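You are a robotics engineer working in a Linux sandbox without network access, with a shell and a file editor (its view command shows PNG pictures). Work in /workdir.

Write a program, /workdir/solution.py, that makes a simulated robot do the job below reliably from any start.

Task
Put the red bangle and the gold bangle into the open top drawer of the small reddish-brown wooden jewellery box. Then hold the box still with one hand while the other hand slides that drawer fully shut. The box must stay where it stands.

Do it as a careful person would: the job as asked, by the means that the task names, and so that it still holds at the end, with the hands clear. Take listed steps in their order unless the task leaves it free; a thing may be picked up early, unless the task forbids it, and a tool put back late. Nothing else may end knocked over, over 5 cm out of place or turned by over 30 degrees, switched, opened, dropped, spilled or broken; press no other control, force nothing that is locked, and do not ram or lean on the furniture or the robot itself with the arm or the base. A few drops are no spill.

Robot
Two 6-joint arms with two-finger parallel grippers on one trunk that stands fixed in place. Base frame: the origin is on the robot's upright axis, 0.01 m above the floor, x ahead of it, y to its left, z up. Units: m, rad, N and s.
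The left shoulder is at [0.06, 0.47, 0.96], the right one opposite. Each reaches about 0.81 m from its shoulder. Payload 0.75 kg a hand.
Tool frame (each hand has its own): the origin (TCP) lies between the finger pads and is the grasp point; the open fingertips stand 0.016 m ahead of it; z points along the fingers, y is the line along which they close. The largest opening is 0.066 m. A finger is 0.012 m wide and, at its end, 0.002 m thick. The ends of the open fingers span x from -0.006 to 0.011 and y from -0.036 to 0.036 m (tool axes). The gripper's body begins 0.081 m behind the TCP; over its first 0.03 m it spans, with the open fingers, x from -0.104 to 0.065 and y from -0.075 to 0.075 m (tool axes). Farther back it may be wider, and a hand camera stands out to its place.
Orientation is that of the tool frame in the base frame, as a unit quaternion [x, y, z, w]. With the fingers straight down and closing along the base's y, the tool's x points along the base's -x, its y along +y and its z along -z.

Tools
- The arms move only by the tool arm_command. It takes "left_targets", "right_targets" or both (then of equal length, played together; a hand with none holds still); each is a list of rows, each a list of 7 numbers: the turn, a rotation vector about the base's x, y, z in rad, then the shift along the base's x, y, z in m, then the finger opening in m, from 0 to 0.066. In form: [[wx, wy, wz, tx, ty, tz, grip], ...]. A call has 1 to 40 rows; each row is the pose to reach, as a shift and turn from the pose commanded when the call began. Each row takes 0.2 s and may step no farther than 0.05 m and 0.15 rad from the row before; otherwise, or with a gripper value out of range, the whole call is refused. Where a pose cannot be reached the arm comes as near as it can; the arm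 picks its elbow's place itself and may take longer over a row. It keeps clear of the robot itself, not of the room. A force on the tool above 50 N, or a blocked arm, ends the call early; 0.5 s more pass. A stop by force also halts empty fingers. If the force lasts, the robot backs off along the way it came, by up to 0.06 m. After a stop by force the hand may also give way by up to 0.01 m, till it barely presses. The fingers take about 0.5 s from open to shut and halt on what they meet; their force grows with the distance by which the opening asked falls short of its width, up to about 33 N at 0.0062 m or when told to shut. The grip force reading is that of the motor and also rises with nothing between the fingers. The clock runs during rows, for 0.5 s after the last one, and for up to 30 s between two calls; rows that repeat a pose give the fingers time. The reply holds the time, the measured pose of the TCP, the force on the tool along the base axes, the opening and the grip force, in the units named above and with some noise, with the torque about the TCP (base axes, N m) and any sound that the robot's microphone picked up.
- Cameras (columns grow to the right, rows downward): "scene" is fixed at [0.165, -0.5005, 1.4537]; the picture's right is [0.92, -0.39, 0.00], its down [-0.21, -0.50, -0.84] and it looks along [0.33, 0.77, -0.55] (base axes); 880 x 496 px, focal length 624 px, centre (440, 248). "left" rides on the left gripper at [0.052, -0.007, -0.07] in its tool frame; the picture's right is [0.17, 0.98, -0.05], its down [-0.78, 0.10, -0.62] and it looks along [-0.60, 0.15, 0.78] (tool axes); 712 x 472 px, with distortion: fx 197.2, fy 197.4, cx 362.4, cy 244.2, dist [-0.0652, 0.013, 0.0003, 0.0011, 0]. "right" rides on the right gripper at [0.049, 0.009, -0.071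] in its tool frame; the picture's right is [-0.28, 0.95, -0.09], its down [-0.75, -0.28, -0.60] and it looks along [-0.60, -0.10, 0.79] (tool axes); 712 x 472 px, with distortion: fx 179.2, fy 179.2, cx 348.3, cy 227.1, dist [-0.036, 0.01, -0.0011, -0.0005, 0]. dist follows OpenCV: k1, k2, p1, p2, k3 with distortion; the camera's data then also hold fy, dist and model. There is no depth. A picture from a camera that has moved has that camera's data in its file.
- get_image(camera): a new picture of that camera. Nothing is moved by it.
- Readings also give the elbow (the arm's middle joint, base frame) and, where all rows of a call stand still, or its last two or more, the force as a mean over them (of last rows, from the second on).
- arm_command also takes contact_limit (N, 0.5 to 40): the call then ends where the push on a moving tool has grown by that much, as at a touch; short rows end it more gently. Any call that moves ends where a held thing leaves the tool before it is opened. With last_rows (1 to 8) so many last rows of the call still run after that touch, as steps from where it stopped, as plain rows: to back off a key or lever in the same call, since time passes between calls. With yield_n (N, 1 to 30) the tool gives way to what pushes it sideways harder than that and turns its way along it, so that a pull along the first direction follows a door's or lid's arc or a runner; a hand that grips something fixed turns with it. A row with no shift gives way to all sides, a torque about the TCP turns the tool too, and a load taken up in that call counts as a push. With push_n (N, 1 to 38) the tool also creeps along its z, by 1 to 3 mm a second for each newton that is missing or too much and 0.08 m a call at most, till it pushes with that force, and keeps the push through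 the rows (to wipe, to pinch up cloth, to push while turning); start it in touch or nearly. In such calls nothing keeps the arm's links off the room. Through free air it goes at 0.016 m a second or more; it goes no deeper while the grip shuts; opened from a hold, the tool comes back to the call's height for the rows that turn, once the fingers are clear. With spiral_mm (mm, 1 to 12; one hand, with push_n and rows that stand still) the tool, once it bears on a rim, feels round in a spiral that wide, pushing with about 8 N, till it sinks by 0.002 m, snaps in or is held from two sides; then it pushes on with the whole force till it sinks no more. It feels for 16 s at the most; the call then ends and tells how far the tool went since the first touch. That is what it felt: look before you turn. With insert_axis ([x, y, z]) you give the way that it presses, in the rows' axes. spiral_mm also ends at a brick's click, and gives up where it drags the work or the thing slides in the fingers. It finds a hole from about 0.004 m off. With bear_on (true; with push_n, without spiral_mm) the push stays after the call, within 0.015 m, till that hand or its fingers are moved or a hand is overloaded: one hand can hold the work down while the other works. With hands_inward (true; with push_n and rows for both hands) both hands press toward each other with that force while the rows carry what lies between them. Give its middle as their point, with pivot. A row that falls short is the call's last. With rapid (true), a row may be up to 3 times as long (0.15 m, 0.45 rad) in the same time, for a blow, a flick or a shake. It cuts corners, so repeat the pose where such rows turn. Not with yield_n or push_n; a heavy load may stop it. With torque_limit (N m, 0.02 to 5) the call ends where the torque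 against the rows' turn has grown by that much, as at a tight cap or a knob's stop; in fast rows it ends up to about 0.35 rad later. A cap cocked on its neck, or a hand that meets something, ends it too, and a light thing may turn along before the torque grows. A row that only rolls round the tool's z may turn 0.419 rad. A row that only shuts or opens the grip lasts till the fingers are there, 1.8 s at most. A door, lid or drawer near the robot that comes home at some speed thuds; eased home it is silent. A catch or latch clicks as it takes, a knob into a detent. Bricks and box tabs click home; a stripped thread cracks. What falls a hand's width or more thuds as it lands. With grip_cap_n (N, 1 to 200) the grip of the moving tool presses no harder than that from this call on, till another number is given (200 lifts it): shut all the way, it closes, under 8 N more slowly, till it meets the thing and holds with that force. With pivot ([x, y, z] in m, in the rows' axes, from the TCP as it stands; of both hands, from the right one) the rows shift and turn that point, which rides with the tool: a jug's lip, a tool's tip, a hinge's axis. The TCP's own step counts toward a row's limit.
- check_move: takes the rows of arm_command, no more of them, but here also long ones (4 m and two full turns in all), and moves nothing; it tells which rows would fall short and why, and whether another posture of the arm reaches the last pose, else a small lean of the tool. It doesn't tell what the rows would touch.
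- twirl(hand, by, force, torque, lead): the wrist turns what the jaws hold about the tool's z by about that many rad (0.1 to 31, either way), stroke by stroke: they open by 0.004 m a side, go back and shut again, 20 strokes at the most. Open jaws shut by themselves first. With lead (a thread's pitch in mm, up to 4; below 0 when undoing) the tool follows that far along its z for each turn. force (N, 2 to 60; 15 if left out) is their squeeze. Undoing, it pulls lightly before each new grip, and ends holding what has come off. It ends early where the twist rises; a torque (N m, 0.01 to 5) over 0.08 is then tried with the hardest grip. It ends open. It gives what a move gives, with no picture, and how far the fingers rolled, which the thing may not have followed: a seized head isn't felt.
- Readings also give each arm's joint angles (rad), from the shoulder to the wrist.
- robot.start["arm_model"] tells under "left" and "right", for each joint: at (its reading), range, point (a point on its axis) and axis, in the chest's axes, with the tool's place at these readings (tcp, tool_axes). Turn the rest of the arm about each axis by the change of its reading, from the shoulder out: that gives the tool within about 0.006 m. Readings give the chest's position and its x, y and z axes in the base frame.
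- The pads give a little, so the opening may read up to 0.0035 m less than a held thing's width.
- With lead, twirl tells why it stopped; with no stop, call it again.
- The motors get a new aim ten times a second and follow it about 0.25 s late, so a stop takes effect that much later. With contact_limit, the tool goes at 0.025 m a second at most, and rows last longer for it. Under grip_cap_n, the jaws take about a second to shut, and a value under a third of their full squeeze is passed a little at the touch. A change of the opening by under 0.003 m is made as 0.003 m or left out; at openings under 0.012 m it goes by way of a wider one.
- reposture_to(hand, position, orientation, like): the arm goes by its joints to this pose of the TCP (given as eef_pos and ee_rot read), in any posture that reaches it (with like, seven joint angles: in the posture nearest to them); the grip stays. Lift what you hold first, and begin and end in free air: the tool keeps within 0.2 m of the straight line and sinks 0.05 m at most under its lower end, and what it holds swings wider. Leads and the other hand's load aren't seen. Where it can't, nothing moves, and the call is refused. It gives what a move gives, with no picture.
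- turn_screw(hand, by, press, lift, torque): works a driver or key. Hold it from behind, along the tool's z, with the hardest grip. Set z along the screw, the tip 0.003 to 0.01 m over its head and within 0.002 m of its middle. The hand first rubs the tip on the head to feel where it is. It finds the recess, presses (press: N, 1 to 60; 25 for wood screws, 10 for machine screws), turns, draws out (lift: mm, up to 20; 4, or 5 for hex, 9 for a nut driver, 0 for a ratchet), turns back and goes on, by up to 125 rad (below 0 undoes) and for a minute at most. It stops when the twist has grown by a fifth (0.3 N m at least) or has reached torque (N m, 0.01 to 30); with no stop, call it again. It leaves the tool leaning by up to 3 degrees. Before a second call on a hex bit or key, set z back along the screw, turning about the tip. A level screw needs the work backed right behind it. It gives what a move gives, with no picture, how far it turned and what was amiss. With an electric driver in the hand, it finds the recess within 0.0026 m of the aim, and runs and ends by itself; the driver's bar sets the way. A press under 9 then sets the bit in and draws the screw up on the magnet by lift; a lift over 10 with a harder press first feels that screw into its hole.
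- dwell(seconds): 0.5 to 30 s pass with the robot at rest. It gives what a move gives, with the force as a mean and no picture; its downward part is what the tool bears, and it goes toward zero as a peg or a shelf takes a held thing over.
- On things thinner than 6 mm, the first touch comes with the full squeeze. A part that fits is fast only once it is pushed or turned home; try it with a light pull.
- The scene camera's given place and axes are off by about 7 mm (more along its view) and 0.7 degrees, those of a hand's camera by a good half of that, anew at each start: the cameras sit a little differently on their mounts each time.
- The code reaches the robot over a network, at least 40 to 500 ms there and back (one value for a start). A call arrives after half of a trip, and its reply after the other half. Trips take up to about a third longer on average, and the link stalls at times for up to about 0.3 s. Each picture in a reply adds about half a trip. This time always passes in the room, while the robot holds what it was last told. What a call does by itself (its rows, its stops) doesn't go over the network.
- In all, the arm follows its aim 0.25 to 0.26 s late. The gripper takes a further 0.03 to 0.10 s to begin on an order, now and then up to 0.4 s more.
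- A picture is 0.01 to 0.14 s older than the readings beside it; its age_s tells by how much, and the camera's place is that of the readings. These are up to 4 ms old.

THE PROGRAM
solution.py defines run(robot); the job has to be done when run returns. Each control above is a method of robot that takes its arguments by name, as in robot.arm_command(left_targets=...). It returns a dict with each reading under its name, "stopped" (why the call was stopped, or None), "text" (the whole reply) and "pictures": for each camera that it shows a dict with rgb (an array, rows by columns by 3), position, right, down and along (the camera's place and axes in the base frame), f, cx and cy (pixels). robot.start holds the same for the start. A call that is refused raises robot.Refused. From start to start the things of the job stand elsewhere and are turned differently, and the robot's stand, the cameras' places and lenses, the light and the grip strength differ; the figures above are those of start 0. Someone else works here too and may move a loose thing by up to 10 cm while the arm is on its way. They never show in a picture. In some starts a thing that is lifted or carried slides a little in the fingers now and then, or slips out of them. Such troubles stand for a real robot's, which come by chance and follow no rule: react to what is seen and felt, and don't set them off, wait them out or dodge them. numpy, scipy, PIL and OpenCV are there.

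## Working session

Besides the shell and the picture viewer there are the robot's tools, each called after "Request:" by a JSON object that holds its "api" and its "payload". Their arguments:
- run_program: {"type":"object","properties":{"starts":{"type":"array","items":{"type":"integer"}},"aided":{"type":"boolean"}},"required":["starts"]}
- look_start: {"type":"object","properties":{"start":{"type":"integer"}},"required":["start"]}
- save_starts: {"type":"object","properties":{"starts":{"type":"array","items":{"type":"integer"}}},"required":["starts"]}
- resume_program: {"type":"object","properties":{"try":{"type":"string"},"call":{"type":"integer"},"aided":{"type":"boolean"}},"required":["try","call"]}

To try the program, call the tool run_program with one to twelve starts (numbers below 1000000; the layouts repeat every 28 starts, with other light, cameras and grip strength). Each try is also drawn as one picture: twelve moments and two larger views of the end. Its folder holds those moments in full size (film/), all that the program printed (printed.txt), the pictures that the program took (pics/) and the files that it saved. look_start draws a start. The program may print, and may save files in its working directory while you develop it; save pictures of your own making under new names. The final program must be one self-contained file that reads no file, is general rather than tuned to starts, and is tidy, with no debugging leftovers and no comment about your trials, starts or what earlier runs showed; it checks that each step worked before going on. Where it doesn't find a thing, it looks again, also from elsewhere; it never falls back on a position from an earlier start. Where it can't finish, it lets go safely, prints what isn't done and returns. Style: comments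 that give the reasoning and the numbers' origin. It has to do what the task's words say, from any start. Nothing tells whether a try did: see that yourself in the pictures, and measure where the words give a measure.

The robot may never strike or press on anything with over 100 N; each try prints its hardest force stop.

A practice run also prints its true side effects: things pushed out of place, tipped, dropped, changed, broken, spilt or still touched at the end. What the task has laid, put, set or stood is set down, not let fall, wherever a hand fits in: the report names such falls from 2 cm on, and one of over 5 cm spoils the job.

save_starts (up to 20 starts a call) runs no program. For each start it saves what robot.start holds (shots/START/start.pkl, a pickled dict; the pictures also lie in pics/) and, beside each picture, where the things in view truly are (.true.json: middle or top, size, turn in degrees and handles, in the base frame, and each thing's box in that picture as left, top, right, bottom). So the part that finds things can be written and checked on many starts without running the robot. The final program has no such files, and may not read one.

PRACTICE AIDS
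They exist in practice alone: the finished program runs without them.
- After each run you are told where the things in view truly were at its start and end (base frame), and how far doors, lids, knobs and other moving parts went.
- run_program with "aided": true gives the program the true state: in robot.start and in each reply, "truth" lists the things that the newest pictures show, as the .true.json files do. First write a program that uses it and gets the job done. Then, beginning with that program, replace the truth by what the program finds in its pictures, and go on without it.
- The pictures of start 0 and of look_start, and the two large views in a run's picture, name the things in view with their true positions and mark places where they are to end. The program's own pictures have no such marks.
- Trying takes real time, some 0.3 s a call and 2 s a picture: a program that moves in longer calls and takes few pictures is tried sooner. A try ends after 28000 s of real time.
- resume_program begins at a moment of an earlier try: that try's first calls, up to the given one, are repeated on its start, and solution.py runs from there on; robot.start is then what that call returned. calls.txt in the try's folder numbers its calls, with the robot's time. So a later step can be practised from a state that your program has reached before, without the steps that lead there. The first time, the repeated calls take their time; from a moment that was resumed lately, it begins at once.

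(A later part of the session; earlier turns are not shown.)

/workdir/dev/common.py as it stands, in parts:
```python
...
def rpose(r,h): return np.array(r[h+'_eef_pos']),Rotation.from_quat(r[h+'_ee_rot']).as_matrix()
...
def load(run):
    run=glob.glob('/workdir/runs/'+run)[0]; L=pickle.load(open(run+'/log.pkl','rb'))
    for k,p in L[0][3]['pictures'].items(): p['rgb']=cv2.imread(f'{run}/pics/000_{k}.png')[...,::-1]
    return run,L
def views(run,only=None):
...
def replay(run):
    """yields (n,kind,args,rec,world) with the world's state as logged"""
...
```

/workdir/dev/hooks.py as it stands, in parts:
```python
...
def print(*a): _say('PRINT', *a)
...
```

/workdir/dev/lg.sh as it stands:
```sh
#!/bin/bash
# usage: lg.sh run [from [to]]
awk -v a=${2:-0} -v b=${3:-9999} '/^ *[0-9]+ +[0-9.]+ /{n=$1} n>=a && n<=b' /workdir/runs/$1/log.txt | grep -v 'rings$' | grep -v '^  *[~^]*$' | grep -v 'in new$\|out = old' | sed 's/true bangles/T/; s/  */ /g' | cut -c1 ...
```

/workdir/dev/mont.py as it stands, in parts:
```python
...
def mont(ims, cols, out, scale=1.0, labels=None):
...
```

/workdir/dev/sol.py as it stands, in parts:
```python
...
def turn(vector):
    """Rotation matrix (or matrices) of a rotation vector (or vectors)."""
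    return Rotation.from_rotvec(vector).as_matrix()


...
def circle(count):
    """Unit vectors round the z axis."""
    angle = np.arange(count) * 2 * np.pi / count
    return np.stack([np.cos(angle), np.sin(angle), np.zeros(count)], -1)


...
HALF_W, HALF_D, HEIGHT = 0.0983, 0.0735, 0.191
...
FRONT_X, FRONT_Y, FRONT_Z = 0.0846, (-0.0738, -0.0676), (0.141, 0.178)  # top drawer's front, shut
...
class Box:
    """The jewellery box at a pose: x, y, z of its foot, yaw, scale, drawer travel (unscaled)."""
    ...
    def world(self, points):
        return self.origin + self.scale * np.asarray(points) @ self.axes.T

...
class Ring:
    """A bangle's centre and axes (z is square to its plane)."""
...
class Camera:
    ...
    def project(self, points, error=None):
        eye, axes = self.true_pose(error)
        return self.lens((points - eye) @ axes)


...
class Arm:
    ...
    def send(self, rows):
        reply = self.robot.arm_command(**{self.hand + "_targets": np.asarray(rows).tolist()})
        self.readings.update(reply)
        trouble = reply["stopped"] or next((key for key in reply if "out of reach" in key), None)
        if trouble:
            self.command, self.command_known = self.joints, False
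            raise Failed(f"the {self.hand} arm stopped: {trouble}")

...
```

View /workdir/runs/013_start1/film.png

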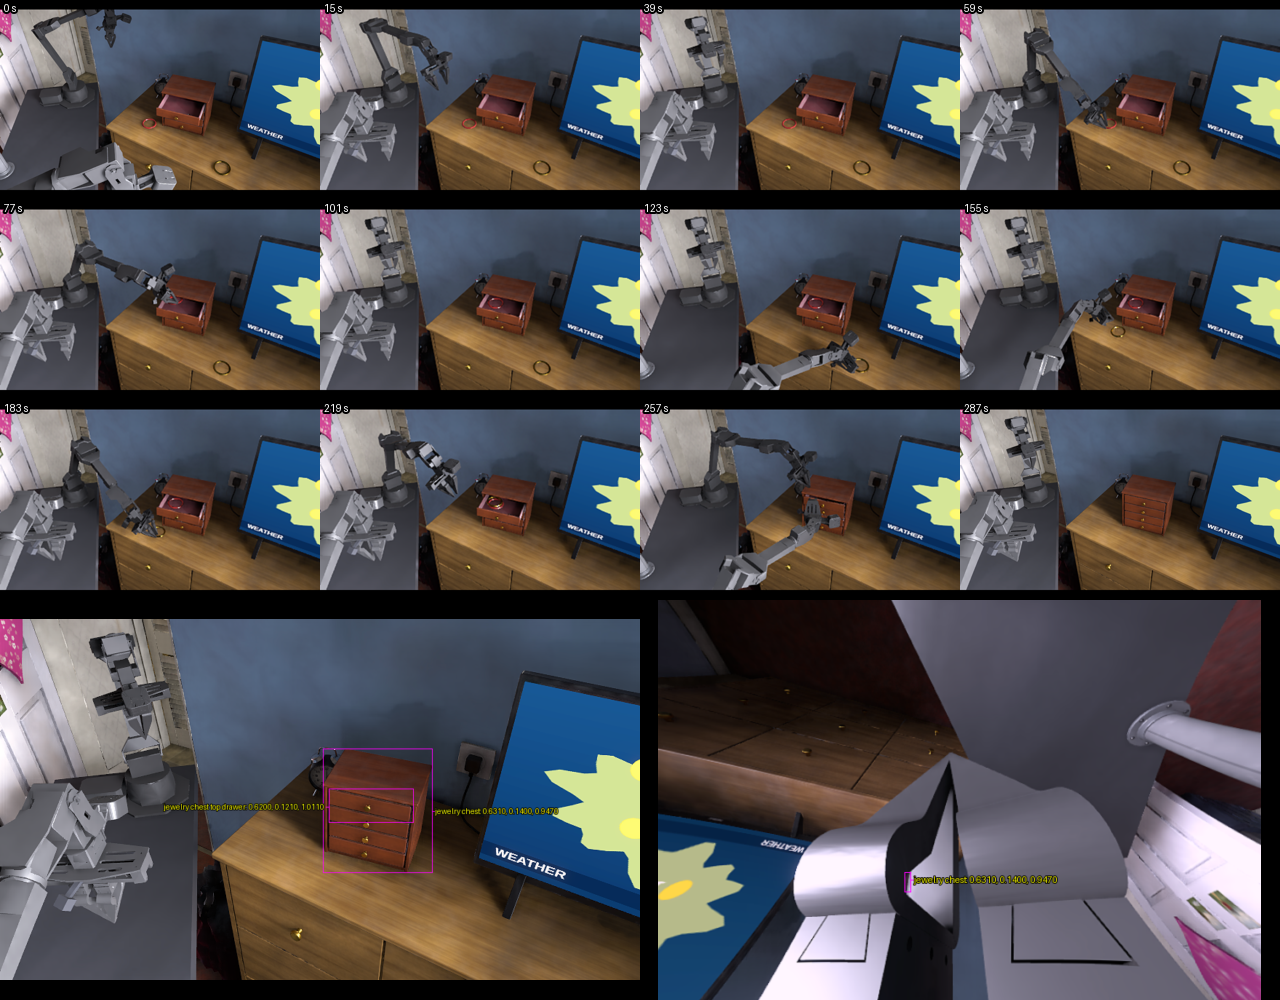

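```bash
cd /workdir && W=190 dev/lg.sh 013_start14 54 135 | grep -v fingers
```

```text
 54 97.6 view right NO 0.00 0 boxerr [-0.0 -3.8 0.8 0.6 -1.2 1.5] cam [0.4 -0.9 -1.0 1.1 0.8 -0.4] T [-38 -77 151]t0 [14 -182 2]t0 [-39 -13 22]t0
 54 97.6 rings [16 -183 4] 0.90/-0.81 [21 -283 4] 0.47/0.56 [9 -285 1] 0.41/0.61
 55 98.8 glide right [-0 -0 0] F [-20 -11 7]
 55 98.8 == pinch gold
 61 103.4 feel right exp 12.5 went 11.0 3.0/0.0/7 7.0/0.0/8 8.9/0.4/9 10.7/0.8/8 11.1/2.6/12 11.0/5.0/13 
 63 105.2 grip right 0.017 0.0174 1.2
 65 106.7 feel right exp 2.4 went 1.0 [1 -0 1][-18 -10 8]0.6/1.7/8 1.0/3.5/12 
 67 108.6 grip right 0 0.006 33.3
 67 108.6 touched gap 2.1
 68 108.6 view right NO 0.00 0 boxerr [-0.0 -3.6 1.0 0.6 -1.2 1.5] cam [0.4 -1.1 -1.0 -0.6 0.4 0.3] T [-38 -78 151]t0 [21 -176 3]t2 [-39 -13 22]t0
 68 108.6 held [1.2 -28.3 13.1] -> [3.4 -28.7 13.8] tilt 0 at [22 -177 4] score 0.82/-0.69 open 0.006
 69 111.1 back right [1 0 -1][-20 -11 9][1 0 0] open 0.006
 69 111.1 == put_in gold
 70 114.7 !! arm_command stopped in row 1 (right hand): the held thing left the tool; the commanded pose is now the measured one {}
 70 114.7 PRINT Trouble: the right arm stopped: stopped in row 1 (right hand): the held thing left the tool; the commanded pose is now the measured one
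 70 114.7 == clear_hands
 72 124.2 travel right [6 4 17] q [1.27 -0.15 1.34 0.01 1.97 -0.03] bias [16 -28 30 -7 -30 18] open 0.0
 74 125.0 view scene ok 0.74 216 boxerr [-0.3 -2.7 1.2 0.3 -1.2 2.7] cam [-0.5 0.1 0.5 4.6 3.5 10.7] T [-37 -78 151]t0 [-23 -167 2]t0
 74 125.0 rings [-24 -174 4] 0.96/-0.43 [341 2 3] 0.59/-0.28 [389 -15 4] 0.43/-0.28 [406 -23 4] 0.52/-0.26
 74 125.0 rings [-39 -81 149] 0.94/1.04 [-31 -91 144] 0.53/0.98 [-43 -101 163] 0.91/1.05 [-50 -136 147] 0.50/1.00
 74 125.0 plan gold right cost 6.6 up [0.60 0.00 -0.80] out [-45 -54 26]
 76 134.5 travel right [-6 2 10] q [0.64 0.92 1.41 0.73 0.19 2.25] bias [7 -9 10 -2 -13 2] open 0.0359
 77 134.5 view right NO 0.00 0 boxerr [-0.3 -2.7 1.2 0.3 -1.2 2.7] cam [0.5 -1.1 -1.0 -0.3 0.4 -0.2] T [-37 -78 151]t0 [-23 -167 2]t0
 77 134.5 rings [-24 -168 3] 0.98/-0.69 [-314 -234 4] 0.50/0.80 [103 -350 5] 0.46/0.41 [125 -314 6] 0.44/0.17
 79 137.9 glide right [-4 2 4][0 1 4] F [-20 -15 5]
 80 137.9 view right NO 0.00 0 boxerr [-0.3 -2.7 1.2 0.3 -1.2 2.7] cam [0.4 -1.1 -1.0 -0.2 0.5 -0.2] T [-37 -78 151]t0 [-23 -167 2]t0 [-38 -14 22]t0
 80 137.9 rings [-22 -170 3] 0.90/-0.89 [-19 -270 3] 0.44/0.64 [-20 -307 5] 0.43/0.85
 81 139.1 glide right [1 2 1] F [-18 -12 8]
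 81 139.1 == pinch gold
 88 144.5 feel right exp 12.7 went 13.8 3.9/0.0/7 6.9/0.0/8 9.6/0.0/8 11.5/0.4/7 12.6/1.5/7 13.9/2.5/13 13.8/4.8/16 
 90 146.4 grip right 0.017 0.0172 0.0
 92 147.9 feel right exp 0.0 went 1.1 [0 -0 0][-21 -14 8]0.2/2.1/9 1.1/3.4/11 
 94 149.8 grip right 0 0.006 32.7
 94 149.8 touched gap -0.8
 95 149.8 view right NO 0.00 0 boxerr [-0.3 -2.8 1.2 0.3 -1.2 2.7] cam [0.4 -1.0 -1.0 0.2 0.6 -0.5] T [-37 -78 151]t0 [-19 -166 2]t0 [-38 -14 22]t0
 95 149.8 held [1.2 -28.3 13.1] -> [0.5 -28.9 12.7] tilt 0 at [-17 -167 4] score 0.80/-0.74 open 0.006
 96 153.4 back right [0 -0 0][-13 -8 8][1 1 -2] open 0.006
 96 153.4 == put_in gold
 97 158.2 travel right [-2 -1 -1] q [0.69 1.01 0.67 0.29 0.72 2.71] bias [1 4 -7 -3 1 5] open 0.006
 98 158.2 view right ok 0.77 110 boxerr [0.6 -2.4 1.3 0.3 -1.0 0.9] cam [0.4 -0.3 -0.7 -2.3 1.4 -0.5] T [-38 -79 151]t0 [-43 -121 212]t6
 98 158.2 held [0.5 -28.9 12.7] -> [2.2 -29.8 13.3] tilt 4 at [-41 -123 214] score 0.82/-0.77 open 0.006
 98 158.2 lay tilt 48 tip 7 [-39 -87 161]
 99 159.5 glide right [1 1 0] F [5 5 6]
100 161.3 glide right [-1 1 -1] F [-16 -13 1]
102 163.3 glide right [-2 -0 2][-2 2 -0] F [-26 -20 0]
103 164.3 glide right [1 -1 -1] F [-27 -24 -1]
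105 166.1 feel right exp 6.9 went 5.1 5.1/0.0/4 5.1/2.3/6 
107 168.7 grip right 0.017 0.0169 0.0
108 171.6 back right [0 0 0][-19 -15 4][2 1 1] open 0.0169
109 171.6 view right ok 0.80 107 boxerr [0.4 -2.6 1.3 0.3 -0.9 1.0] cam [0.4 -0.1 -0.7 -2.5 1.6 -0.4] T [-38 -78 150]t0 [-38 -83 158]t0
109 171.6 rings [285 -84 4] 0.44/-0.25 [259 -8 4] 0.41/0.11
109 171.6 rings [-37 -83 150] 0.91/-0.55 [5 -124 146] 0.43/-0.51 [-43 -77 146] 0.75/-0.33 [-45 -91 160] 0.62/0.17
109 171.6 == shut_drawer
111 181.0 travel right [-1 2 2] q [1.30 -0.20 1.43 0.01 1.90 0.00] bias [-2 -1 5 0 -2 -1] open 0.0169
113 187.7 travel left [2 -3 -1] q [-0.49 1.01 0.61 -0.42 0.92 -0.01] bias [2 -16 30 -13 -21 15] open 0.0
114 187.7 view left ok 0.74 57 boxerr [0.0 -3.6 1.7 0.3 -1.0 0.5] cam [1.7 0.2 -5.1 -4.8 -3.6 -6.5] T [-38 -77 150]t0 [-38 -82 157]t0
117 190.9 PRINT Trouble: something is in the left hand's way
117 190.9 == clear_hands
118 192.3 back left [4 1 3][2 -5 6][4 -4 11][1 -2 -0] open 0.0
120 199.2 travel left [-0 -3 -4] q [-1.29 -0.20 1.46 -0.01 1.87 0.02] bias [0 -20 19 -7 -9 12] open 0.0
121 199.2 view scene ok 0.74 218 boxerr [0.7 -2.5 1.9 0.2 -1.0 1.8] cam [-0.5 0.1 0.6 5.0 2.1 10.2] T [-38 -78 150]t0 [-38 -84 157]t0
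121 199.2 rings [392 -15 4] 0.45/-0.28 [340 3 4] 0.58/-0.27 [407 -21 4] 0.51/-0.28 [-324 -265 4] 0.44/0.01
121 199.2 rings [-41 -78 151] 0.90/-0.03 [-33 -90 145] 0.47/0.50 [-44 -93 157] 0.84/0.16
121 199.2 == shut_drawer
123 207.8 travel left [1 -2 5] q [-0.49 1.00 0.62 -0.42 0.91 -0.01] bias [1 -25 30 -10 -20 20] open 0.0
124 207.8 view left ok 0.74 57 boxerr [0.4 -3.2 1.9 0.2 -1.0 0.8] cam [1.8 0.2 -5.0 -4.7 -3.5 -6.9] T [-38 -77 150]t0 [-39 -83 157]t0
126 209.9 glide left [3 0 4][-0 1 1] F [-13 7 -0]
127 215.5 travel right [1 -2 0] q [0.97 0.88 1.54 -2.26 0.85 0.26] bias [-1 2 3 -4 1 -2] open 0.0
128 215.5 view right ok 0.70 142 boxerr [0.6 -3.5 2.7 0.2 -1.0 1.1] cam [1.1 -1.0 -0.6 -4.2 2.1 -2.6] T [-39 -77 149]t0 [-39 -83 156]t0
130 217.5 glide right [-1 -2 -4][-0 1 -2] F [-6 -14 7]
```

```bash
cd /workdir && W=420 dev/lg.sh 013_start18 100 184 | grep -v 'fingers\|travel\|back'; W=420 dev/lg.sh 013_start25 100 184 | grep  'push\|feel'
```

```text
115 165.9 feel right exp 12.9 went 11.5 2.7/0.0/8 3.8/1.1/8 8.8/0.0/7 10.6/0.4/7 11.7/1.6/8 11.3/4.2/9 11.6/6.2/8 10.6/9.5/10 11.9/10.4/10 11.9/12.6/10 10.7/16.1/12 11.9/17.2/13 11.1/20.2/13 11.9/21.7/15 11.4/24.4/16 11.9/26.2/18 11.5/28.8/19 
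140 188.1 push left 116.2 10.9/0.0/12 22.4/0.0/13 33.8/0.0/14 45.7/0.0/13 58.5/0.0/14 69.3/0.0/7 79.0/0.0/15 92.0/0.0/17 93.0/0.1/17 94.3/0.0/16 95.9/0.0/17 97.6/0.0/17 98.7/0.0/18 100.1/0.0/19 101.6/0.0/18 103.9/0.0/18 104.9/0.1/19 105.7/0.4/18 107.2/0.1/20 109.4/0.0/19 110.5/0.0/19 112.2/0.0/20 112.8/0.5/21 112.4/2.0/22 113.2/2.4/24 
145 202.7 view left ok 0.69 78 boxerr [7.7 1.3 -2.5 -0.1 -0.7 5.1] cam [-0.7 -2.2 3.6 -1.1 -7.1 0.8] T [-41 -1 154]t0 [41 7 154]t0
145 202.7 rings [305 197 4] 0.46/-0.18
145 202.7 rings [-27 8 152] 0.44/0.43 [13 6 152] 0.41/0.37
145 202.7 PRINT Trouble: the drawer is not seen to be shut
145 202.7 == clear_hands
147 208.0 view scene ok 0.78 121 boxerr [6.6 2.3 -2.6 -0.4 -0.8 -0.7] cam [-0.1 -0.2 -0.1 -2.6 0.4 -9.1] T [-40 -0 154]t0 [42 8 154]t0
147 208.0 rings [-253 218 4] 0.45/0.01 [-196 171 4] 0.43/0.09
147 208.0 == shut_drawer
149 215.1 view right ok 0.74 46 boxerr [5.9 2.1 -2.8 -0.4 -0.8 -1.3] cam [-0.1 -0.7 -1.4 -2.0 -0.6 5.5] T [-40 0 154]t0 [42 9 154]t0
150 216.2 glide right [1 0 1] F [22 14 7]
152 221.7 view left NO 0.55 49 boxerr [5.9 2.1 -2.8 -0.4 -0.8 -1.3] cam [0.0 -1.7 3.7 1.3 -8.5 1.2] T [-36 -21 26]t0
153 222.8 glide left [2 2 -2] F [-17 17 -3]
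170 236.7 feel right exp 12.6 went 12.4 1.1/1.2/8 3.3/1.2/8 6.7/0.0/7 11.6/0.0/6 11.6/2.3/5 12.4/3.7/7 13.0/5.4/9 13.0/7.7/9 12.2/10.6/10 12.3/12.8/12 12.5/14.8/11 13.7/15.9/13 13.0/18.9/7 12.8/21.3/17 12.6/23.7/15 12.3/26.3/18 12.4/28.4/20 
177 242.2 push left 9.3 0.8/0.0/12 1.6/0.2/19 2.0/1.0/19 4.2/0.0/20 5.7/0.0/22 5.2/1.7/23 5.4/2.6/25 
183 255.2 view left ok 0.55 54 boxerr [4.5 1.7 -2.8 0.2 -0.8 -3.3] cam [-1.9 -0.5 3.0 0.5 0.1 5.3] T [-41 2 154]t0 [41 9 154]t0
183 255.2 rings [278 48 4] 0.49/0.14 [257 45 3] 0.40/0.33
183 255.2 rings [-19 -20 151] 0.53/0.29 [-36 -20 152] 0.54/0.30 [-7 -18 148] 0.49/0.30 [-14 28 150] 0.54/0.30
183 255.2 == clear_hands
184 260.1 PRINT Done.
184 260.1 real 468 cpu 27
113 212.5 feel left exp 13.6 went 10.4 -0.1/2.4/3 9.8/0.0/7 11.0/1.0/8 10.7/3.6/8 11.3/5.3/8 11.2/7.6/8 11.6/9.4/9 11.1/12.2/10 10.6/14.9/10 10.0/17.8/11 11.4/18.6/12 10.6/21.7/14 11.6/23.0/14 11.6/25.2/14 12.1/26.9/17 10.4/30.9/18 
136 236.5 push right 117.5 11.5/0.0/12 22.4/0.0/13 34.9/0.0/13 48.3/0.0/15 58.3/0.0/15 69.7/0.0/15 80.0/0.0/16 92.4/0.0/16 94.3/0.0/16 95.3/0.1/18 97.7/0.0/17 98.8/0.0/17 100.9/0.0/17 101.6/0.4/16 103.5/0.0/17 105.2/0.0/17 106.8/0.0/17 108.7/0.0/17 109.6/0.3/17 109.6/1.4/18 111.8/0.3/17 112.0/1.2/23 112.4/2.0/28 
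```

```bash
cd /workdir && cat dev/t_plan.py dev/common.py dev/ed.py dev/show.py; ls runs | tr '\n' ' '
```

```text
from common import *
class Fake:
    def __init__(s,d): s.start=d
def setq(arm,q): arm.readings[arm.hand+'_joint angles']=list(np.insert((q-arm.zero)*arm.signs,2,0))
def mk(s):
    d=pickle.load(open(f'/workdir/shots/{s}/start.pkl','rb')); T=truth(s); tb=truebox(T)
    w=World(Fake(d)); w.state[0]=tb; w.box=Box(tb)
    bs=sorted(T['bangles'],key=lambda q:-q[1])
    w.bangles={c:Ring(np.array([*b[:2],tb[2]+TUBE_RADIUS*tb[4]])) for c,b in zip(COLOURS,bs)}
    w.lain=list(w.bangles.values())
    loc=w.box.local(np.c_[CELLS.reshape(-1,2),np.zeros(w.bare.size)]); w.bare=((loc[:,1]<.03)&(abs(loc[:,0])<.4)).reshape(PLAN_SHAPE)
    for a in w.arms.values(): setq(a,a.home)
    return w
tl=lambda R:np.degrees(np.arccos(-R[2,2]))*np.sign(-R[2,0]+1e-9)
def dur(a,path):
    p,R=a.forward(path)[:2]; return .2*np.maximum(norm(np.diff(p,axis=0))/.025,norm(turn_of(R[1:]@np.swapaxes(R[:-1],1,2)))/.12).sum()
def clear(P,path,held=None):
    pts,rad,_=P.body(P.arm,path[::5],P.arm.grip); d=(P.box.distance(pts)-rad).min()
    if held: d=min(d,P.box.distance(placed(*P.arm.pose(path[::5]),held.points(P.box.scale))).min()-.004)
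    return d*1e3
def rt(w,a,q0,q1,held=None):
    setq(a,q0); P=Planner(w,a)
    try: path=P.route(q1,held); out='%.0fs/%.0f'%(dur(a,path),clear(P,path,held))
    except Failed: out='NOWAY'
    setq(a,a.home); return out
if __name__=='__main__':
  for s in (range(int(sys.argv[1]),int(sys.argv[2])) if len(sys.argv)==3 else map(int,sys.argv[1].split(','))):
    w=mk(s); line='%2d'%s; t0=time.time()
    J=Job.__new__(Job); J.world=w
    for c in COLOURS:
        wish=J.slot_wishes(c); cost,g=plan_transfer(w,w.bangles[c],wish); line+=' |'
        if g is None:
            cost,g,e=plan_relay(w,w.bangles[c],wish)
            if g is None: line+=' NONE'; continue
            a=g.arm; w.bangles[c]=Ring(e.position+e.axes@e.held.centre); w.lain.append(w.bangles[c])
            line+=' relay %s%s %s'%(a.hand[0],(w.box.local(w.bangles[c].centre)[:2]*1e3).round(),rt(w,a,a.solve(g.position+g.way_out,g.axes),a.solve(e.position+e.way_out,e.axes),g.held))
            cost,g=plan_transfer(w,w.bangles[c],wish)
        a=g.arm; q=a.solve(g.position+g.way_out,g.axes); p=Planner(w,a).best_set_down(g.held,wish,q); slot=w.box.local(p[1][-1]+p[2]@g.held.centre)[::2]; q2=a.solve(p[1][0],p[2])
        a.grip=PINCH_OPEN; r1=rt(w,a,a.home,q); a.grip=0
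        line+=' %s %.0f,%.0f g%.1f t%.0f%s p%.1f t%.0f %s %s'%(a.hand[0],*slot*1e3,g.cost,tl(g.axes),'s'*bool(g.way_out[2]<.04),p[0],tl(p[2]),r1,rt(w,a,q,q2,g.held))
        w.bangles[c]=Ring(w.box.world((slot[0],-.08,.15)))
    try:
        H,Q=plan_closing(w); line+=' | hold %s %s t%.0f push %s t%.0f'%(H[0].hand[0],H[1][:2],tl(H[2]),Q[1][0],tl(Q[2]))
    except Failed as e: line+=' | noclose'
    print(line,'%.0fs'%(time.time()-t0),flush=True)
import sys,glob,pickle,json,time,os
sys.path.insert(0,'/workdir/dev')
src=''.join(open(f).read() for f in sorted(glob.glob('/workdir/parts/p*.py')))
open('/workdir/dev/sol.py','w').write(src)
import sol
from sol import *
from mont import mont
from tab import truth
np.set_printoptions(linewidth=200,suppress=True,precision=3)
def truebox(things):
    if isinstance(things,dict): things=[things['jewelry chest'],things['jewelry chest top drawer']]
    b=[t for t in things if t['name']=='jewelry chest'][0]; d=[t for t in things if t['name']=='jewelry chest top drawer'][0]
    k=sum(b['size'])/(.197+.146+.191); h=np.array(d['handles'][0])-b['centre']
    return np.array([*b['centre'][:2],b['foot_top_z'][0],(np.radians(b['yaw'])+np.arctan2(h[0],-h[1]))/2,k,d['now']/k])
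def rpose(r,h): return np.array(r[h+'_eef_pos']),Rotation.from_quat(r[h+'_ee_rot']).as_matrix()
def overlay(view,rgb,box,err,z=1,crop=None):
    im=cv2.resize(np.ascontiguousarray(rgb[...,::-1]),None,fx=z,fy=z,interpolation=cv2.INTER_CUBIC)
    cs,_=cv2.findContours(cv2.resize(view.robot_mask,None,fx=z,fy=z),cv2.RETR_LIST,cv2.CHAIN_APPROX_NONE); cv2.drawContours(im,cs,-1,(255,128,0),1)
    idx,px,n,zoom,sides=visible_edges(view,box,err)
    for p,a,b in zip(px,*sides):
        cv2.circle(im,tuple((((p+.5)*z-.5)*8).round().astype(int).tolist()),10,(0,255,0) if a!=b else (0,255,255),-1,cv2.LINE_AA,3)
    if crop:
        c=((view.project(box.world([0,-.04,.11]),err)[0])*z).astype(int); im=cv2.getRectSubPix(im,(crop,crop),(float(c[0]),float(c[1])))
    return im
def handviews(path):
    log=pickle.load(open(path,'rb')); last=log[0][1]; tb=truebox(last['truth'])
    for t,r in log:
        if 'time' in r: last=r
        for h,p in r.get('pictures',{}).items():
            if h!='scene':
                P,R=rpose(last,h); v=View(h,p,P,R)
                v.mask_out([P+o@R.T for o in hand_outline(last[h+'_opening'],(.05,0,-.07))[:5]]); v.robot_mask=cv2.dilate(v.robot_mask,np.ones((15,15),np.uint8))
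                v.rgb=p['rgb']; v.reading=last
                yield v,tb
class Fake:
    def __init__(s,d): s.start=d
def load(run):
    run=glob.glob('/workdir/runs/'+run)[0]; L=pickle.load(open(run+'/log.pkl','rb'))
    for k,p in L[0][3]['pictures'].items(): p['rgb']=cv2.imread(f'{run}/pics/000_{k}.png')[...,::-1]
    return run,L
def views(run,only=None):
    run,L=load(run); pics={}
    for n,kind,k,r in L:
        if kind=='get_image': pics[n]=r['pictures'][k['camera']]
        if kind=='view' and (only is None or n in only):
            p=dict(pics[n]); f=sorted(glob.glob(f'{run}/pics/*.png'),key=lambda x:int(os.path.basename(x).split('_')[0]))[2+len(pics)]; p['rgb']=cv2.imread(f)[...,::-1]
            v=View(k['name'],p,r['pivot'],r['frame']); v.robot_mask=cv2.imdecode(r['mask'],0); v.error=r['error']; v.rgb=p['rgb']; v.n=n; v.rec=r; v.box=Box(r['state'][0])
            if 'cam' in r: v.position,v.axes=r['cam']
            yield v
def replay(run):
    """yields (n,kind,args,rec,world) with the world's state as logged"""
    run,L=load(run); w=World(Fake(L[0][3]))
    for n,kind,k,r in L[1:]:
        if 'time' in r: w.arms['left'].readings.update(r)
        if kind=='view':
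            w.state=r['state'].copy() if len(r['state'])==8 else np.delete(r['state'],[4,8],0); w.box=Box(w.state[0])
            for h,row in HAND_ROW.items(): w.arms[h].joint_error=w.state[row].copy(); w.arms[h].tool_error=w.state[row+1]+w.state[row+2]
        yield n,kind,k,r,w
def rawviews(run):
    """every picture of a run as a View with masks, with the world at that time"""
    d=glob.glob('/workdir/runs/'+run)[0]; files=sorted(glob.glob(f'{d}/pics/*.png'),key=lambda x:int(os.path.basename(x).split('_')[0])); i=2
    for n,kind,k,r,w in replay(run):
        if kind=='get_image':
            i+=1; name=k['camera']; p=dict(r['pictures'][name]); p['rgb']=cv2.imread(files[i])[...,::-1]
            w.robot.get_image=lambda camera:{'pictures':{camera:p}}
            v=w.picture(name); v.rgb=p['rgb']; v.n=n; yield v,w
def world_at(run,n0):
    """the world after call n0, with bangles, bare table and the held ring"""
    vs={v.n:v for v in views(run) if v.n<=n0}; held=None
    for n,kind,k,r,w in replay(run):
        if n>n0: break
        if kind=='view':
            w.note_bare_table(vs[n]); w.note_bangles(vs[n]); keep=(w.state.copy(),dict(w.arms['left'].readings))
        if kind=='held': p,R=r['pose']; held=Ring((r['centre']-p)@R,R.T@r['axes'])
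    w.arms['left'].readings.update(keep[1])
    return w,held
import glob
def sub(part,old,new,count=1):
    f=glob.glob(f'/workdir/parts/p{part}*.py')[0] if isinstance(part,int) else part
    s=open(f).read(); assert s.count(old)>=1,('missing',old[:60]); assert count==0 or s.count(old)==count,('many',old[:60]); open(f,'w').write(s.replace(old,new))
def span(part,a,b,new):
    f=glob.glob(f'/workdir/parts/p{part}*.py')[0] if isinstance(part,int) else part
    s=open(f).read(); i=s.index(a); j=len(s) if b is None else s.index(b,i+1); open(f,'w').write(s[:i]+new+s[j:])
from common import *
ims=[];lab=[]
ov=os.environ.get('OV','1')=='1'
for a in sys.argv[1:]:
    run,ns=a.split(':')
    for v in views(run,list(map(int,ns.split(',')))):
        im=overlay(v,v.rgb,v.box,v.error) if ov else np.ascontiguousarray(v.rgb[...,::-1])
        ims.append(cv2.resize(im,None,fx=640/im.shape[1],fy=640/im.shape[1],interpolation=cv2.INTER_AREA)); lab.append(run+':%d'%v.n)
mont(ims,min(3,len(ims)) if len(ims)!=4 else 2,'/workdir/dev/m1.png',1,lab)
003_start16 004_start10 005_start15 005_start3 006_start10 007_start0 007_start1 007_start11 007_start2 007_start4 007_start5 008_start0 008_start1 008_start19 008_start2 008_start21 008_start3 011_start1 011_start12 011_start13 011_start19 011_start6 011_start7 011_start8 011_start9 012_start1 012_start14 012_start16 012_start17 012_start18 012_start20 012_start22 012_start23 013_start1 013_start10 013_start14 013_start15 013_start18 013_start23 013_start24 013_start25 013_start26 013_start27 
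```

```bash
cd /workdir && python - <<'E'
import json,glob,collections
c=collections.Counter()
for f in glob.glob('shots/*/pics/*.true.json'):
    d=json.load(open(f)); d=d if isinstance(d,list) else d.get('things',d)
    for t in d: c[t['name']]+=1
print(c)
E
cat > dev/t_carry.py <<'E'
from common import *
import matplotlib; matplotlib.use('Agg')
E
python -c "import matplotlib" ; cat dev/mont.py dev/tab.py | head -40
```

```text
Counter({'bangle': 480, 'finger ring': 411, 'jewels drawer4': 240, 'jewelry chest': 240, 'jewelry chest top drawer': 240, 'jewelry chest third drawer': 126, 'jewelry chest second drawer': 111, 'alarm clock': 81, 'jewelry chest bottom drawer': 69, 'television': 15})
import sys, cv2, numpy as np
def mont(ims, cols, out, scale=1.0, labels=None):
    ims=[cv2.imread(i) if isinstance(i,str) else i for i in ims]
    ims=[cv2.resize(i,None,fx=scale,fy=scale,interpolation=cv2.INTER_AREA if scale<1 else cv2.INTER_CUBIC) for i in ims]
    h=max(i.shape[0] for i in ims); w=max(i.shape[1] for i in ims)
    rows=(len(ims)+cols-1)//cols
    M=np.zeros((rows*h,cols*w,3),np.uint8)
    for k,i in enumerate(ims):
        i=i.copy()
        if labels: cv2.putText(i,str(labels[k]),(5,20),0,0.6,(0,255,255),2)
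        M[k//cols*h:k//cols*h+i.shape[0],k%cols*w:k%cols*w+i.shape[1]]=i
    cv2.imwrite(out,M)
import json,pickle,glob,sys,numpy as np
def truth(s):
    T={}
    for c in ('scene','left','right'):
        for t in json.load(open(f'/workdir/shots/{s}/pics/000_{c}.true.json'))['things']:
            n=t['name']
            if n=='bangle':
                T.setdefault('bangles',{})[tuple(t['centre'])]=t
            else: T[n]=t
    return T
if __name__=='__main__':
  names=set()
  for s in sorted(int(p.split('/')[1]) for p in glob.glob('shots/*')):
    T=truth(s); d=pickle.load(open(f'shots/{s}/start.pkl','rb'))
    names|=set(T)
    b=T['jewelry chest']; c=np.array(b['centre']); y=np.radians(b['yaw'])
    R=np.array([[np.cos(y),-np.sin(y),0],[np.sin(y),np.cos(y),0],[0,0,1]])
    loc=lambda p:np.round(R.T@(np.array(p)-c),3)[:2].tolist()
    td=T['jewelry chest top drawer']
    print(s,b['centre'],b['size'],b['yaw'],b['foot_top_z'],'open',td['now'],td['shut_open'][1],'H',loc(td['handles'][0]),round(b['foot_top_z'][1]-td['handles'][0][2],3))
    print('    bang',[(k,loc(k),v['size'][0],v['size'][2]) for k,v in T['bangles'].items()],'clock',loc(T['alarm clock']['centre']) if 'alarm clock' in T else None)
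    print('    L',d['left_eef_pos'],d['left_ee_rot'],'R',d['right_eef_pos'],d['right_ee_rot'],'chest',d['chest position'], 'sh',d['arm_model']['left']['point'][1], 'cam',d['pictures']['scene']['position'],d['pictures']['scene']['f'])
  print(names)Traceback (most recent call last):
  File "<string>", line 1, in <module>
    import matplotlib
ModuleNotFoundError: No module named 'matplotlib'
```

```bash
cd /workdir && cat > dev/t_carry.py <<'E'
from common import *
S=700
def topdown(v,rgb,box):
    n=int(.6*S); u,w=np.meshgrid(np.arange(n),np.arange(n))
    P=np.stack([box.origin[0]+.2-w/S,box.origin[1]+.3-u/S,0*u+box.table],-1)
    px,ok=v.project(P.reshape(-1,3)); im=cv2.remap(np.ascontiguousarray(rgb[...,::-1]),px.reshape(n,n,2).astype(np.float32),None,cv2.INTER_LINEAR)
    pix=lambda p:np.stack([(box.origin[1]+.3-p[...,1])*S,(box.origin[0]+.2-p[...,0])*S],-1).round().astype(np.int32)
    cv2.polylines(im,[pix(box.world([(-HALF_W,HALF_D,0),(HALF_W,HALF_D,0),(HALF_W,-HALF_D,0),(-HALF_W,-HALF_D,0)])),pix(box.world([(-FRONT_X,-HALF_D,0),(FRONT_X,-HALF_D,0),(FRONT_X,-HALF_D-box.travel,0),(-FRONT_X,-HALF_D-box.travel,0)]))],True,(255,255,255),1)
    return im,pix
def dots(im,pix,pts,box):
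    for p in pts:
        c=cv2.applyColorMap(np.uint8([[np.clip((p[2]-box.table)/.32*255,0,255)]]),cv2.COLORMAP_JET)[0,0].tolist()
        cv2.circle(im,tuple(pix(p).tolist()),3,c,-1)
if __name__=='__main__':
  ims=[];lab=[]
  for run in sorted(glob.glob('/workdir/runs/'+sys.argv[1])):
    run=os.path.basename(run); v=next(views(run)); box=Box(v.rec['tb']) if v.rec['tb'] is not None else v.box
    im,pix=topdown(v,v.rgb,box); held=None; out=run; last=None
    for n,kind,k,r,w in replay(run):
        if kind=='held': p,R=r['pose']; held=Ring((r['centre']-p)@R,R.T@r['axes'])
        if kind=='arm_command':
            h=list(k)[0].split('_')[0]; rows=np.array(k[h+'_targets'])
            if held is not None and len(rows)>9 and rows[0,6]==0 and .002<last[h+'_opening']<.013:
                p,R=rpose(last,h); pts=p+rows[:,3:6]+turn(rows[:,:3])@R@held.centre; dots(im,pix,pts,box)
                out+=' %d rows max h %.0f'%(len(rows),1e3*(pts[:,2].max()-box.table))
        if 'left_opening' in r: last=r
    print(out); ims.append(im); lab.append(run[9:])
  mont(ims,4,'/workdir/dev/m1.png',1,lab)
E
OMP_NUM_THREADS=1 python dev/t_carry.py '013_*'
```

```text
013_start1 16 rows max h 256 10 rows max h 95 15 rows max h 225 15 rows max h 230 17 rows max h 232
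013_start10 19 rows max h 251 10 rows max h 88 17 rows max h 251
013_start14 18 rows max h 269 16 rows max h 235 15 rows max h 60 14 rows max h 234
013_start15 15 rows max h 52 16 rows max h 233 13 rows max h 212
013_start18 18 rows max h 271 13 rows max h 44 19 rows max h 294
013_start23 17 rows max h 205 16 rows max h 252 16 rows max h 262 17 rows max h 309 17 rows max h 285 17 rows max h 294 13 rows max h 53 16 rows max h 232
013_start24 20 rows max h 249 15 rows max h 59 15 rows max h 218
013_start25 17 rows max h 244 17 rows max h 270 17 rows max h 269 17 rows max h 285 17 rows max h 256 16 rows max h 271 15 rows max h 207
013_start26 17 rows max h 260 13 rows max h 242
013_start27 16 rows max h 265 17 rows max h 267
```

View /workdir/dev/m1.png

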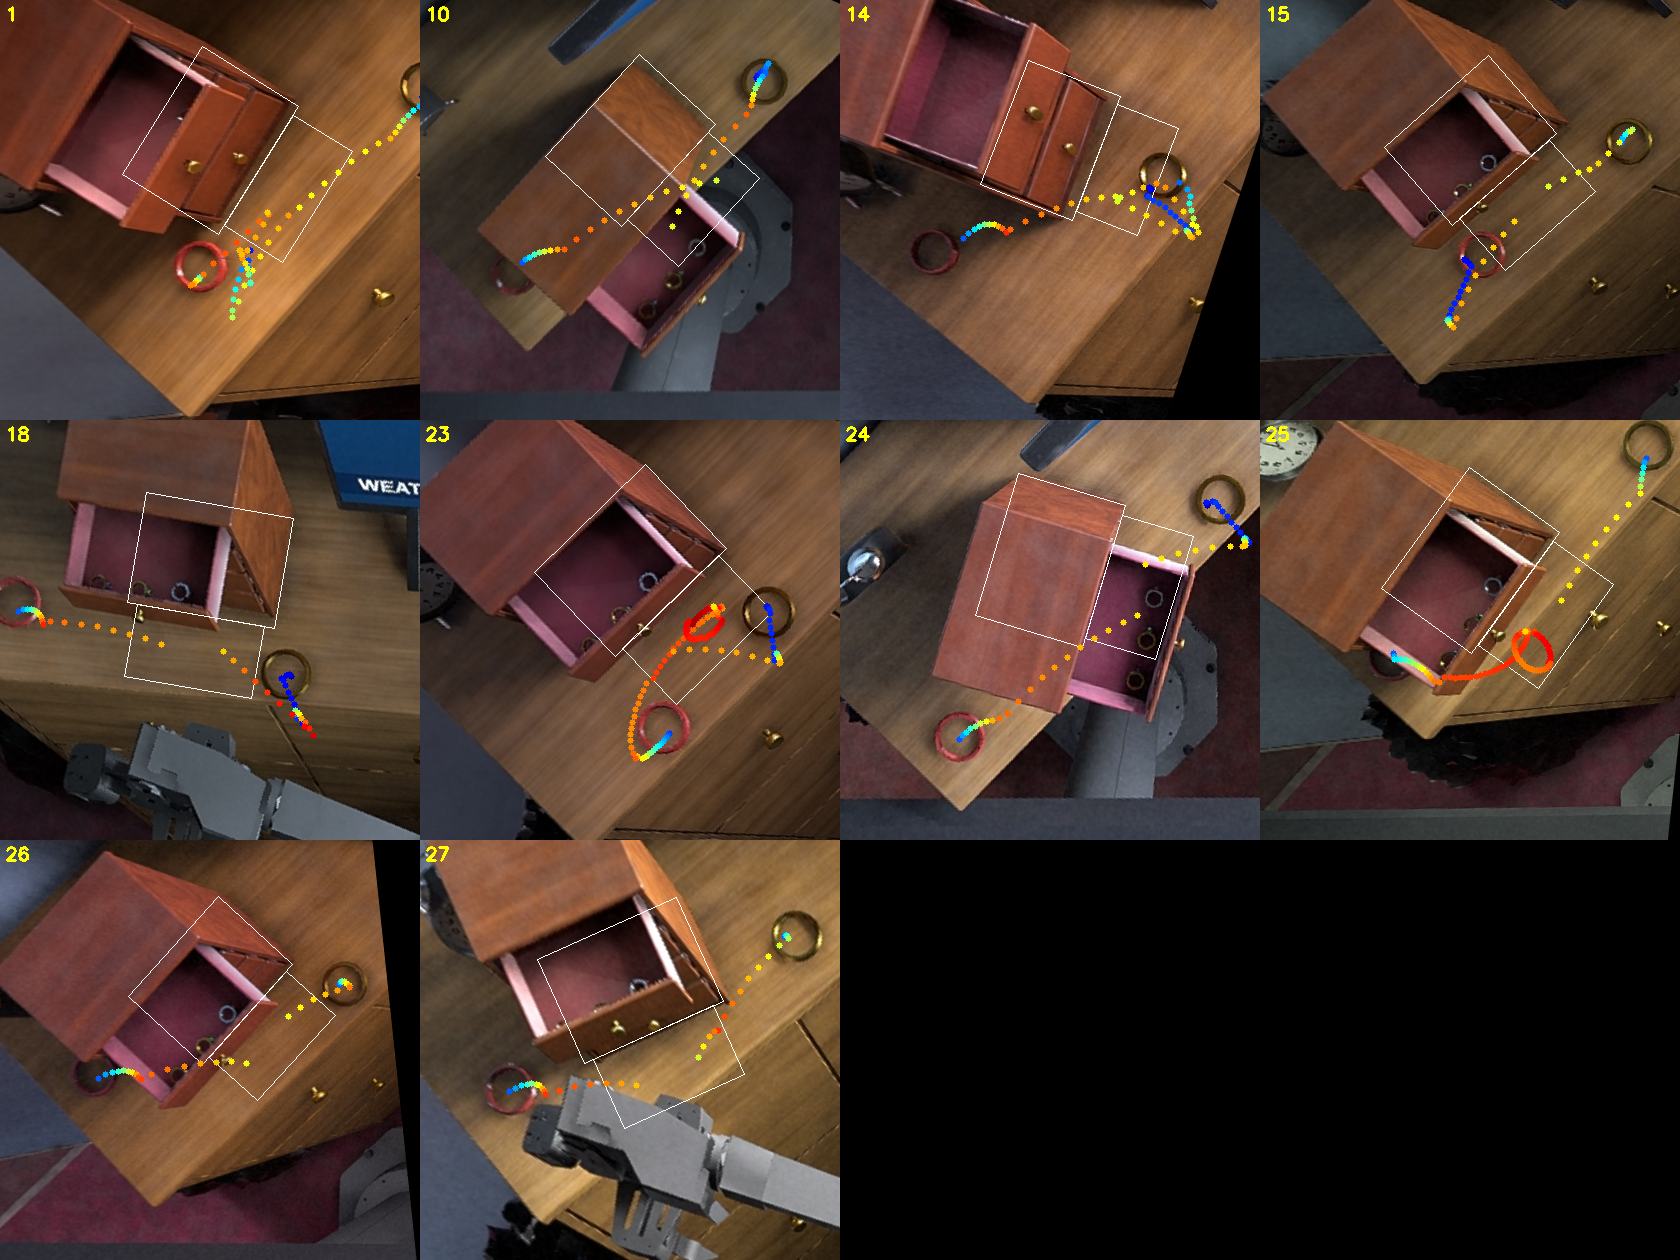

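```bash
cd /workdir && for s in 23 25; do W=170 dev/lg.sh 013_start$s 0 62 | grep 'plan\|travel\|held\|lay'; done; OMP_NUM_THREADS=1 python dev/t_plan.py 23,25,18,24
```

```text
 6 17.0 travel left [2 4 -1][-1 -0 2][-3 -2 -0] q [-0.99 0.20 1.17 0.24 1.36 -1.06] bias [-2 7 -7 1 1 -4] open 0.0659
 8 20.4 travel left [-2 -2 1] q [-0.60 -0.03 1.41 -0.04 1.25 -0.52] bias [4 6 -4 -3 -2 4] open 0.0659
 10 25.9 travel left [2 -2 1] q [-1.29 -0.20 1.43 0.00 1.90 0.00] bias [1 3 1 -3 -1 2] open 0.0659
 11 29.3 travel right [-2 1 -2] q [0.89 0.04 1.49 -0.10 0.96 -1.23] bias [-8 -1 3 9 -5 -10] open 0.0659
 13 32.9 travel right [1 -3 -1] q [0.44 0.27 1.14 0.36 1.05 -1.22] bias [-3 -1 1 6 -7 -2] open 0.0659
 14 32.9 plan red right cost 1.2 up [0.60 0.00 -0.80] out [0 0 50]
 16 51.2 travel right [0 1 -0] q [1.19 0.79 1.04 -0.41 0.86 -2.15] bias [-1 -2 3 1 -4 -2] open 0.0359
 32 68.8 held [1.6 33.3 12.6] -> [-2.4 32.1 12.9] tilt 0 at [-123 -180 1] score 0.87/1.06 open 0.0067
 36 92.7 travel right [2 0 2] q [0.70 0.78 0.49 0.25 1.19 2.84] bias [0 2 -3 1 6 -1] open 0.0067
 37 92.7 held [-2.4 32.1 12.9] -> [-3.3 33.1 15.3] tilt 4 at [45 -123 202] score 0.86/1.04 open 0.0067
 40 113.0 travel right [0 0 0] q [0.86 0.79 0.51 -0.25 1.06 -2.69] bias [0 -4 11 -0 -5 2] open 0.0067
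 41 113.0 held [-3.3 33.1 15.3] -> [-4.3 33.0 14.2] tilt 0 at [38 -121 213] score 0.84/1.05 open 0.0067
 41 113.0 lay tilt 47 tip 7 [39 -91 153]
 51 130.4 plan gold right cost 1.8 up [0.60 0.00 -0.80] out [-69 -12 26]
 52 137.7 travel right [1 0 2] q [0.78 0.51 1.62 -0.62 0.53 -1.97] bias [3 3 -1 -4 2 6] open 0.0355
 6 15.8 travel left [1 2 2][1 -0 1][0 3 -3] q [-0.46 0.27 1.23 -0.31 1.41 0.05] bias [-7 2 -3 -2 -2 -7] open 0.0661
 8 18.7 travel left [-2 -5 -0] q [-0.89 -0.06 1.77 -0.11 0.72 -0.68] bias [-1 -3 1 0 0 -5] open 0.0661
 10 22.8 travel left [1 1 -2] q [-1.30 -0.21 1.45 0.00 1.89 -0.00] bias [-2 0 -5 -1 5 -4] open 0.0661
 11 26.3 travel right [-1 -0 -1] q [1.16 0.11 1.57 -0.62 0.86 1.36] bias [0 -0 2 -4 -4 3] open 0.0661
 13 30.4 travel right [0 -1 -0] q [1.13 0.01 1.45 -0.45 1.22 -0.15] bias [2 1 -0 -6 -3 3] open 0.0661
 14 30.4 plan red left cost 0.7 up [0.28 0.00 -0.96] out [0 0 50]
 15 39.0 travel right [0 -1 2] q [1.30 -0.20 1.44 -0.00 1.90 0.00] bias [3 3 2 -5 -3 1] open 0.0661
 16 44.2 travel left [1 -1 4] q [-0.87 0.52 1.51 0.12 0.84 2.79] bias [-1 2 1 -3 -3 1] open 0.0361
 17 44.2 plan red left cost 1.0 up [0.28 0.00 -0.96] out [0 0 50]
 18 50.7 travel left [1 -0 -0] q [-0.83 0.51 1.53 0.10 0.82 2.85] bias [-2 1 2 -0 -1 -1] open 0.0361
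 34 65.8 held [0.5 -32.2 12.0] -> [0.1 -31.5 13.3] tilt 0 at [-159 19 4] score 0.82/0.68 open 0.0072
 38 85.8 travel left [0 -2 2] q [-0.97 0.94 0.21 -0.05 1.49 -2.82] bias [4 -12 28 1 -13 -2] open 0.0061
 39 85.8 held [0.1 -31.5 13.3] -> [8.8 -29.8 13.2] tilt 5 at [-28 -129 231] score 0.79/0.93 open 0.0061
 42 101.6 travel left [1 2 -2] q [-1.02 0.88 0.37 0.10 1.38 2.79] bias [3 -8 16 -1 -8 -2] open 0.0057
 43 101.6 held [8.8 -29.8 13.2] -> [5.3 -30.0 14.4] tilt 4 at [-42 -121 215] score 0.63/1.00 open 0.0057
 43 101.6 lay tilt 32 tip 13 [-39 -86 156]
 54 116.3 plan gold right cost 1.8 up [0.47 0.00 -0.88] out [0 0 50]
 55 123.3 travel left [1 1 -1] q [-1.29 -0.20 1.45 -0.00 1.90 0.01] bias [-5 -5 12 -0 -4 -6] open 0.0167
 57 135.2 travel right [1 1 -1] q [0.39 1.16 0.43 0.15 1.09 2.83] bias [1 -2 10 0 -4 -0] open 0.0361
23 | r 39,153 g1.2 t-37 p9.9 t-44 4s/37 3s/7 | r -39,153 g1.3 t-37 p4.3 t-44 7s/25 3s/11 | hold l [-0.025 -0.055] t42 push 0.033 t65 19s
25 | l -39,153 g1.5 t27 p6.3 t34 3s/31 3s/14 | r 39,150 g1.2 t-37 p1.0 t-37 7s/35 3s/20 | hold l [ 0.    -0.035] t42 push 0.05 t-65 11s
18 | l -39,165 g1.4 t45 p14.8 t58 4s/35 3s/19 | r 39,150 g2.0 t-37s p1.4 t-37 4s/44 3s/21 | hold r [ 0.    -0.035] t42 push -0.033 t65 14s
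24 | r -39,150 g1.2 t-37 p3.1 t-37 5s/63 4s/15 | r 39,150 g1.2 t-37 p0.9 t-37 7s/24 3s/21 | hold l [-0.08  -0.035] t42 push -0.033 t-65 9s
```

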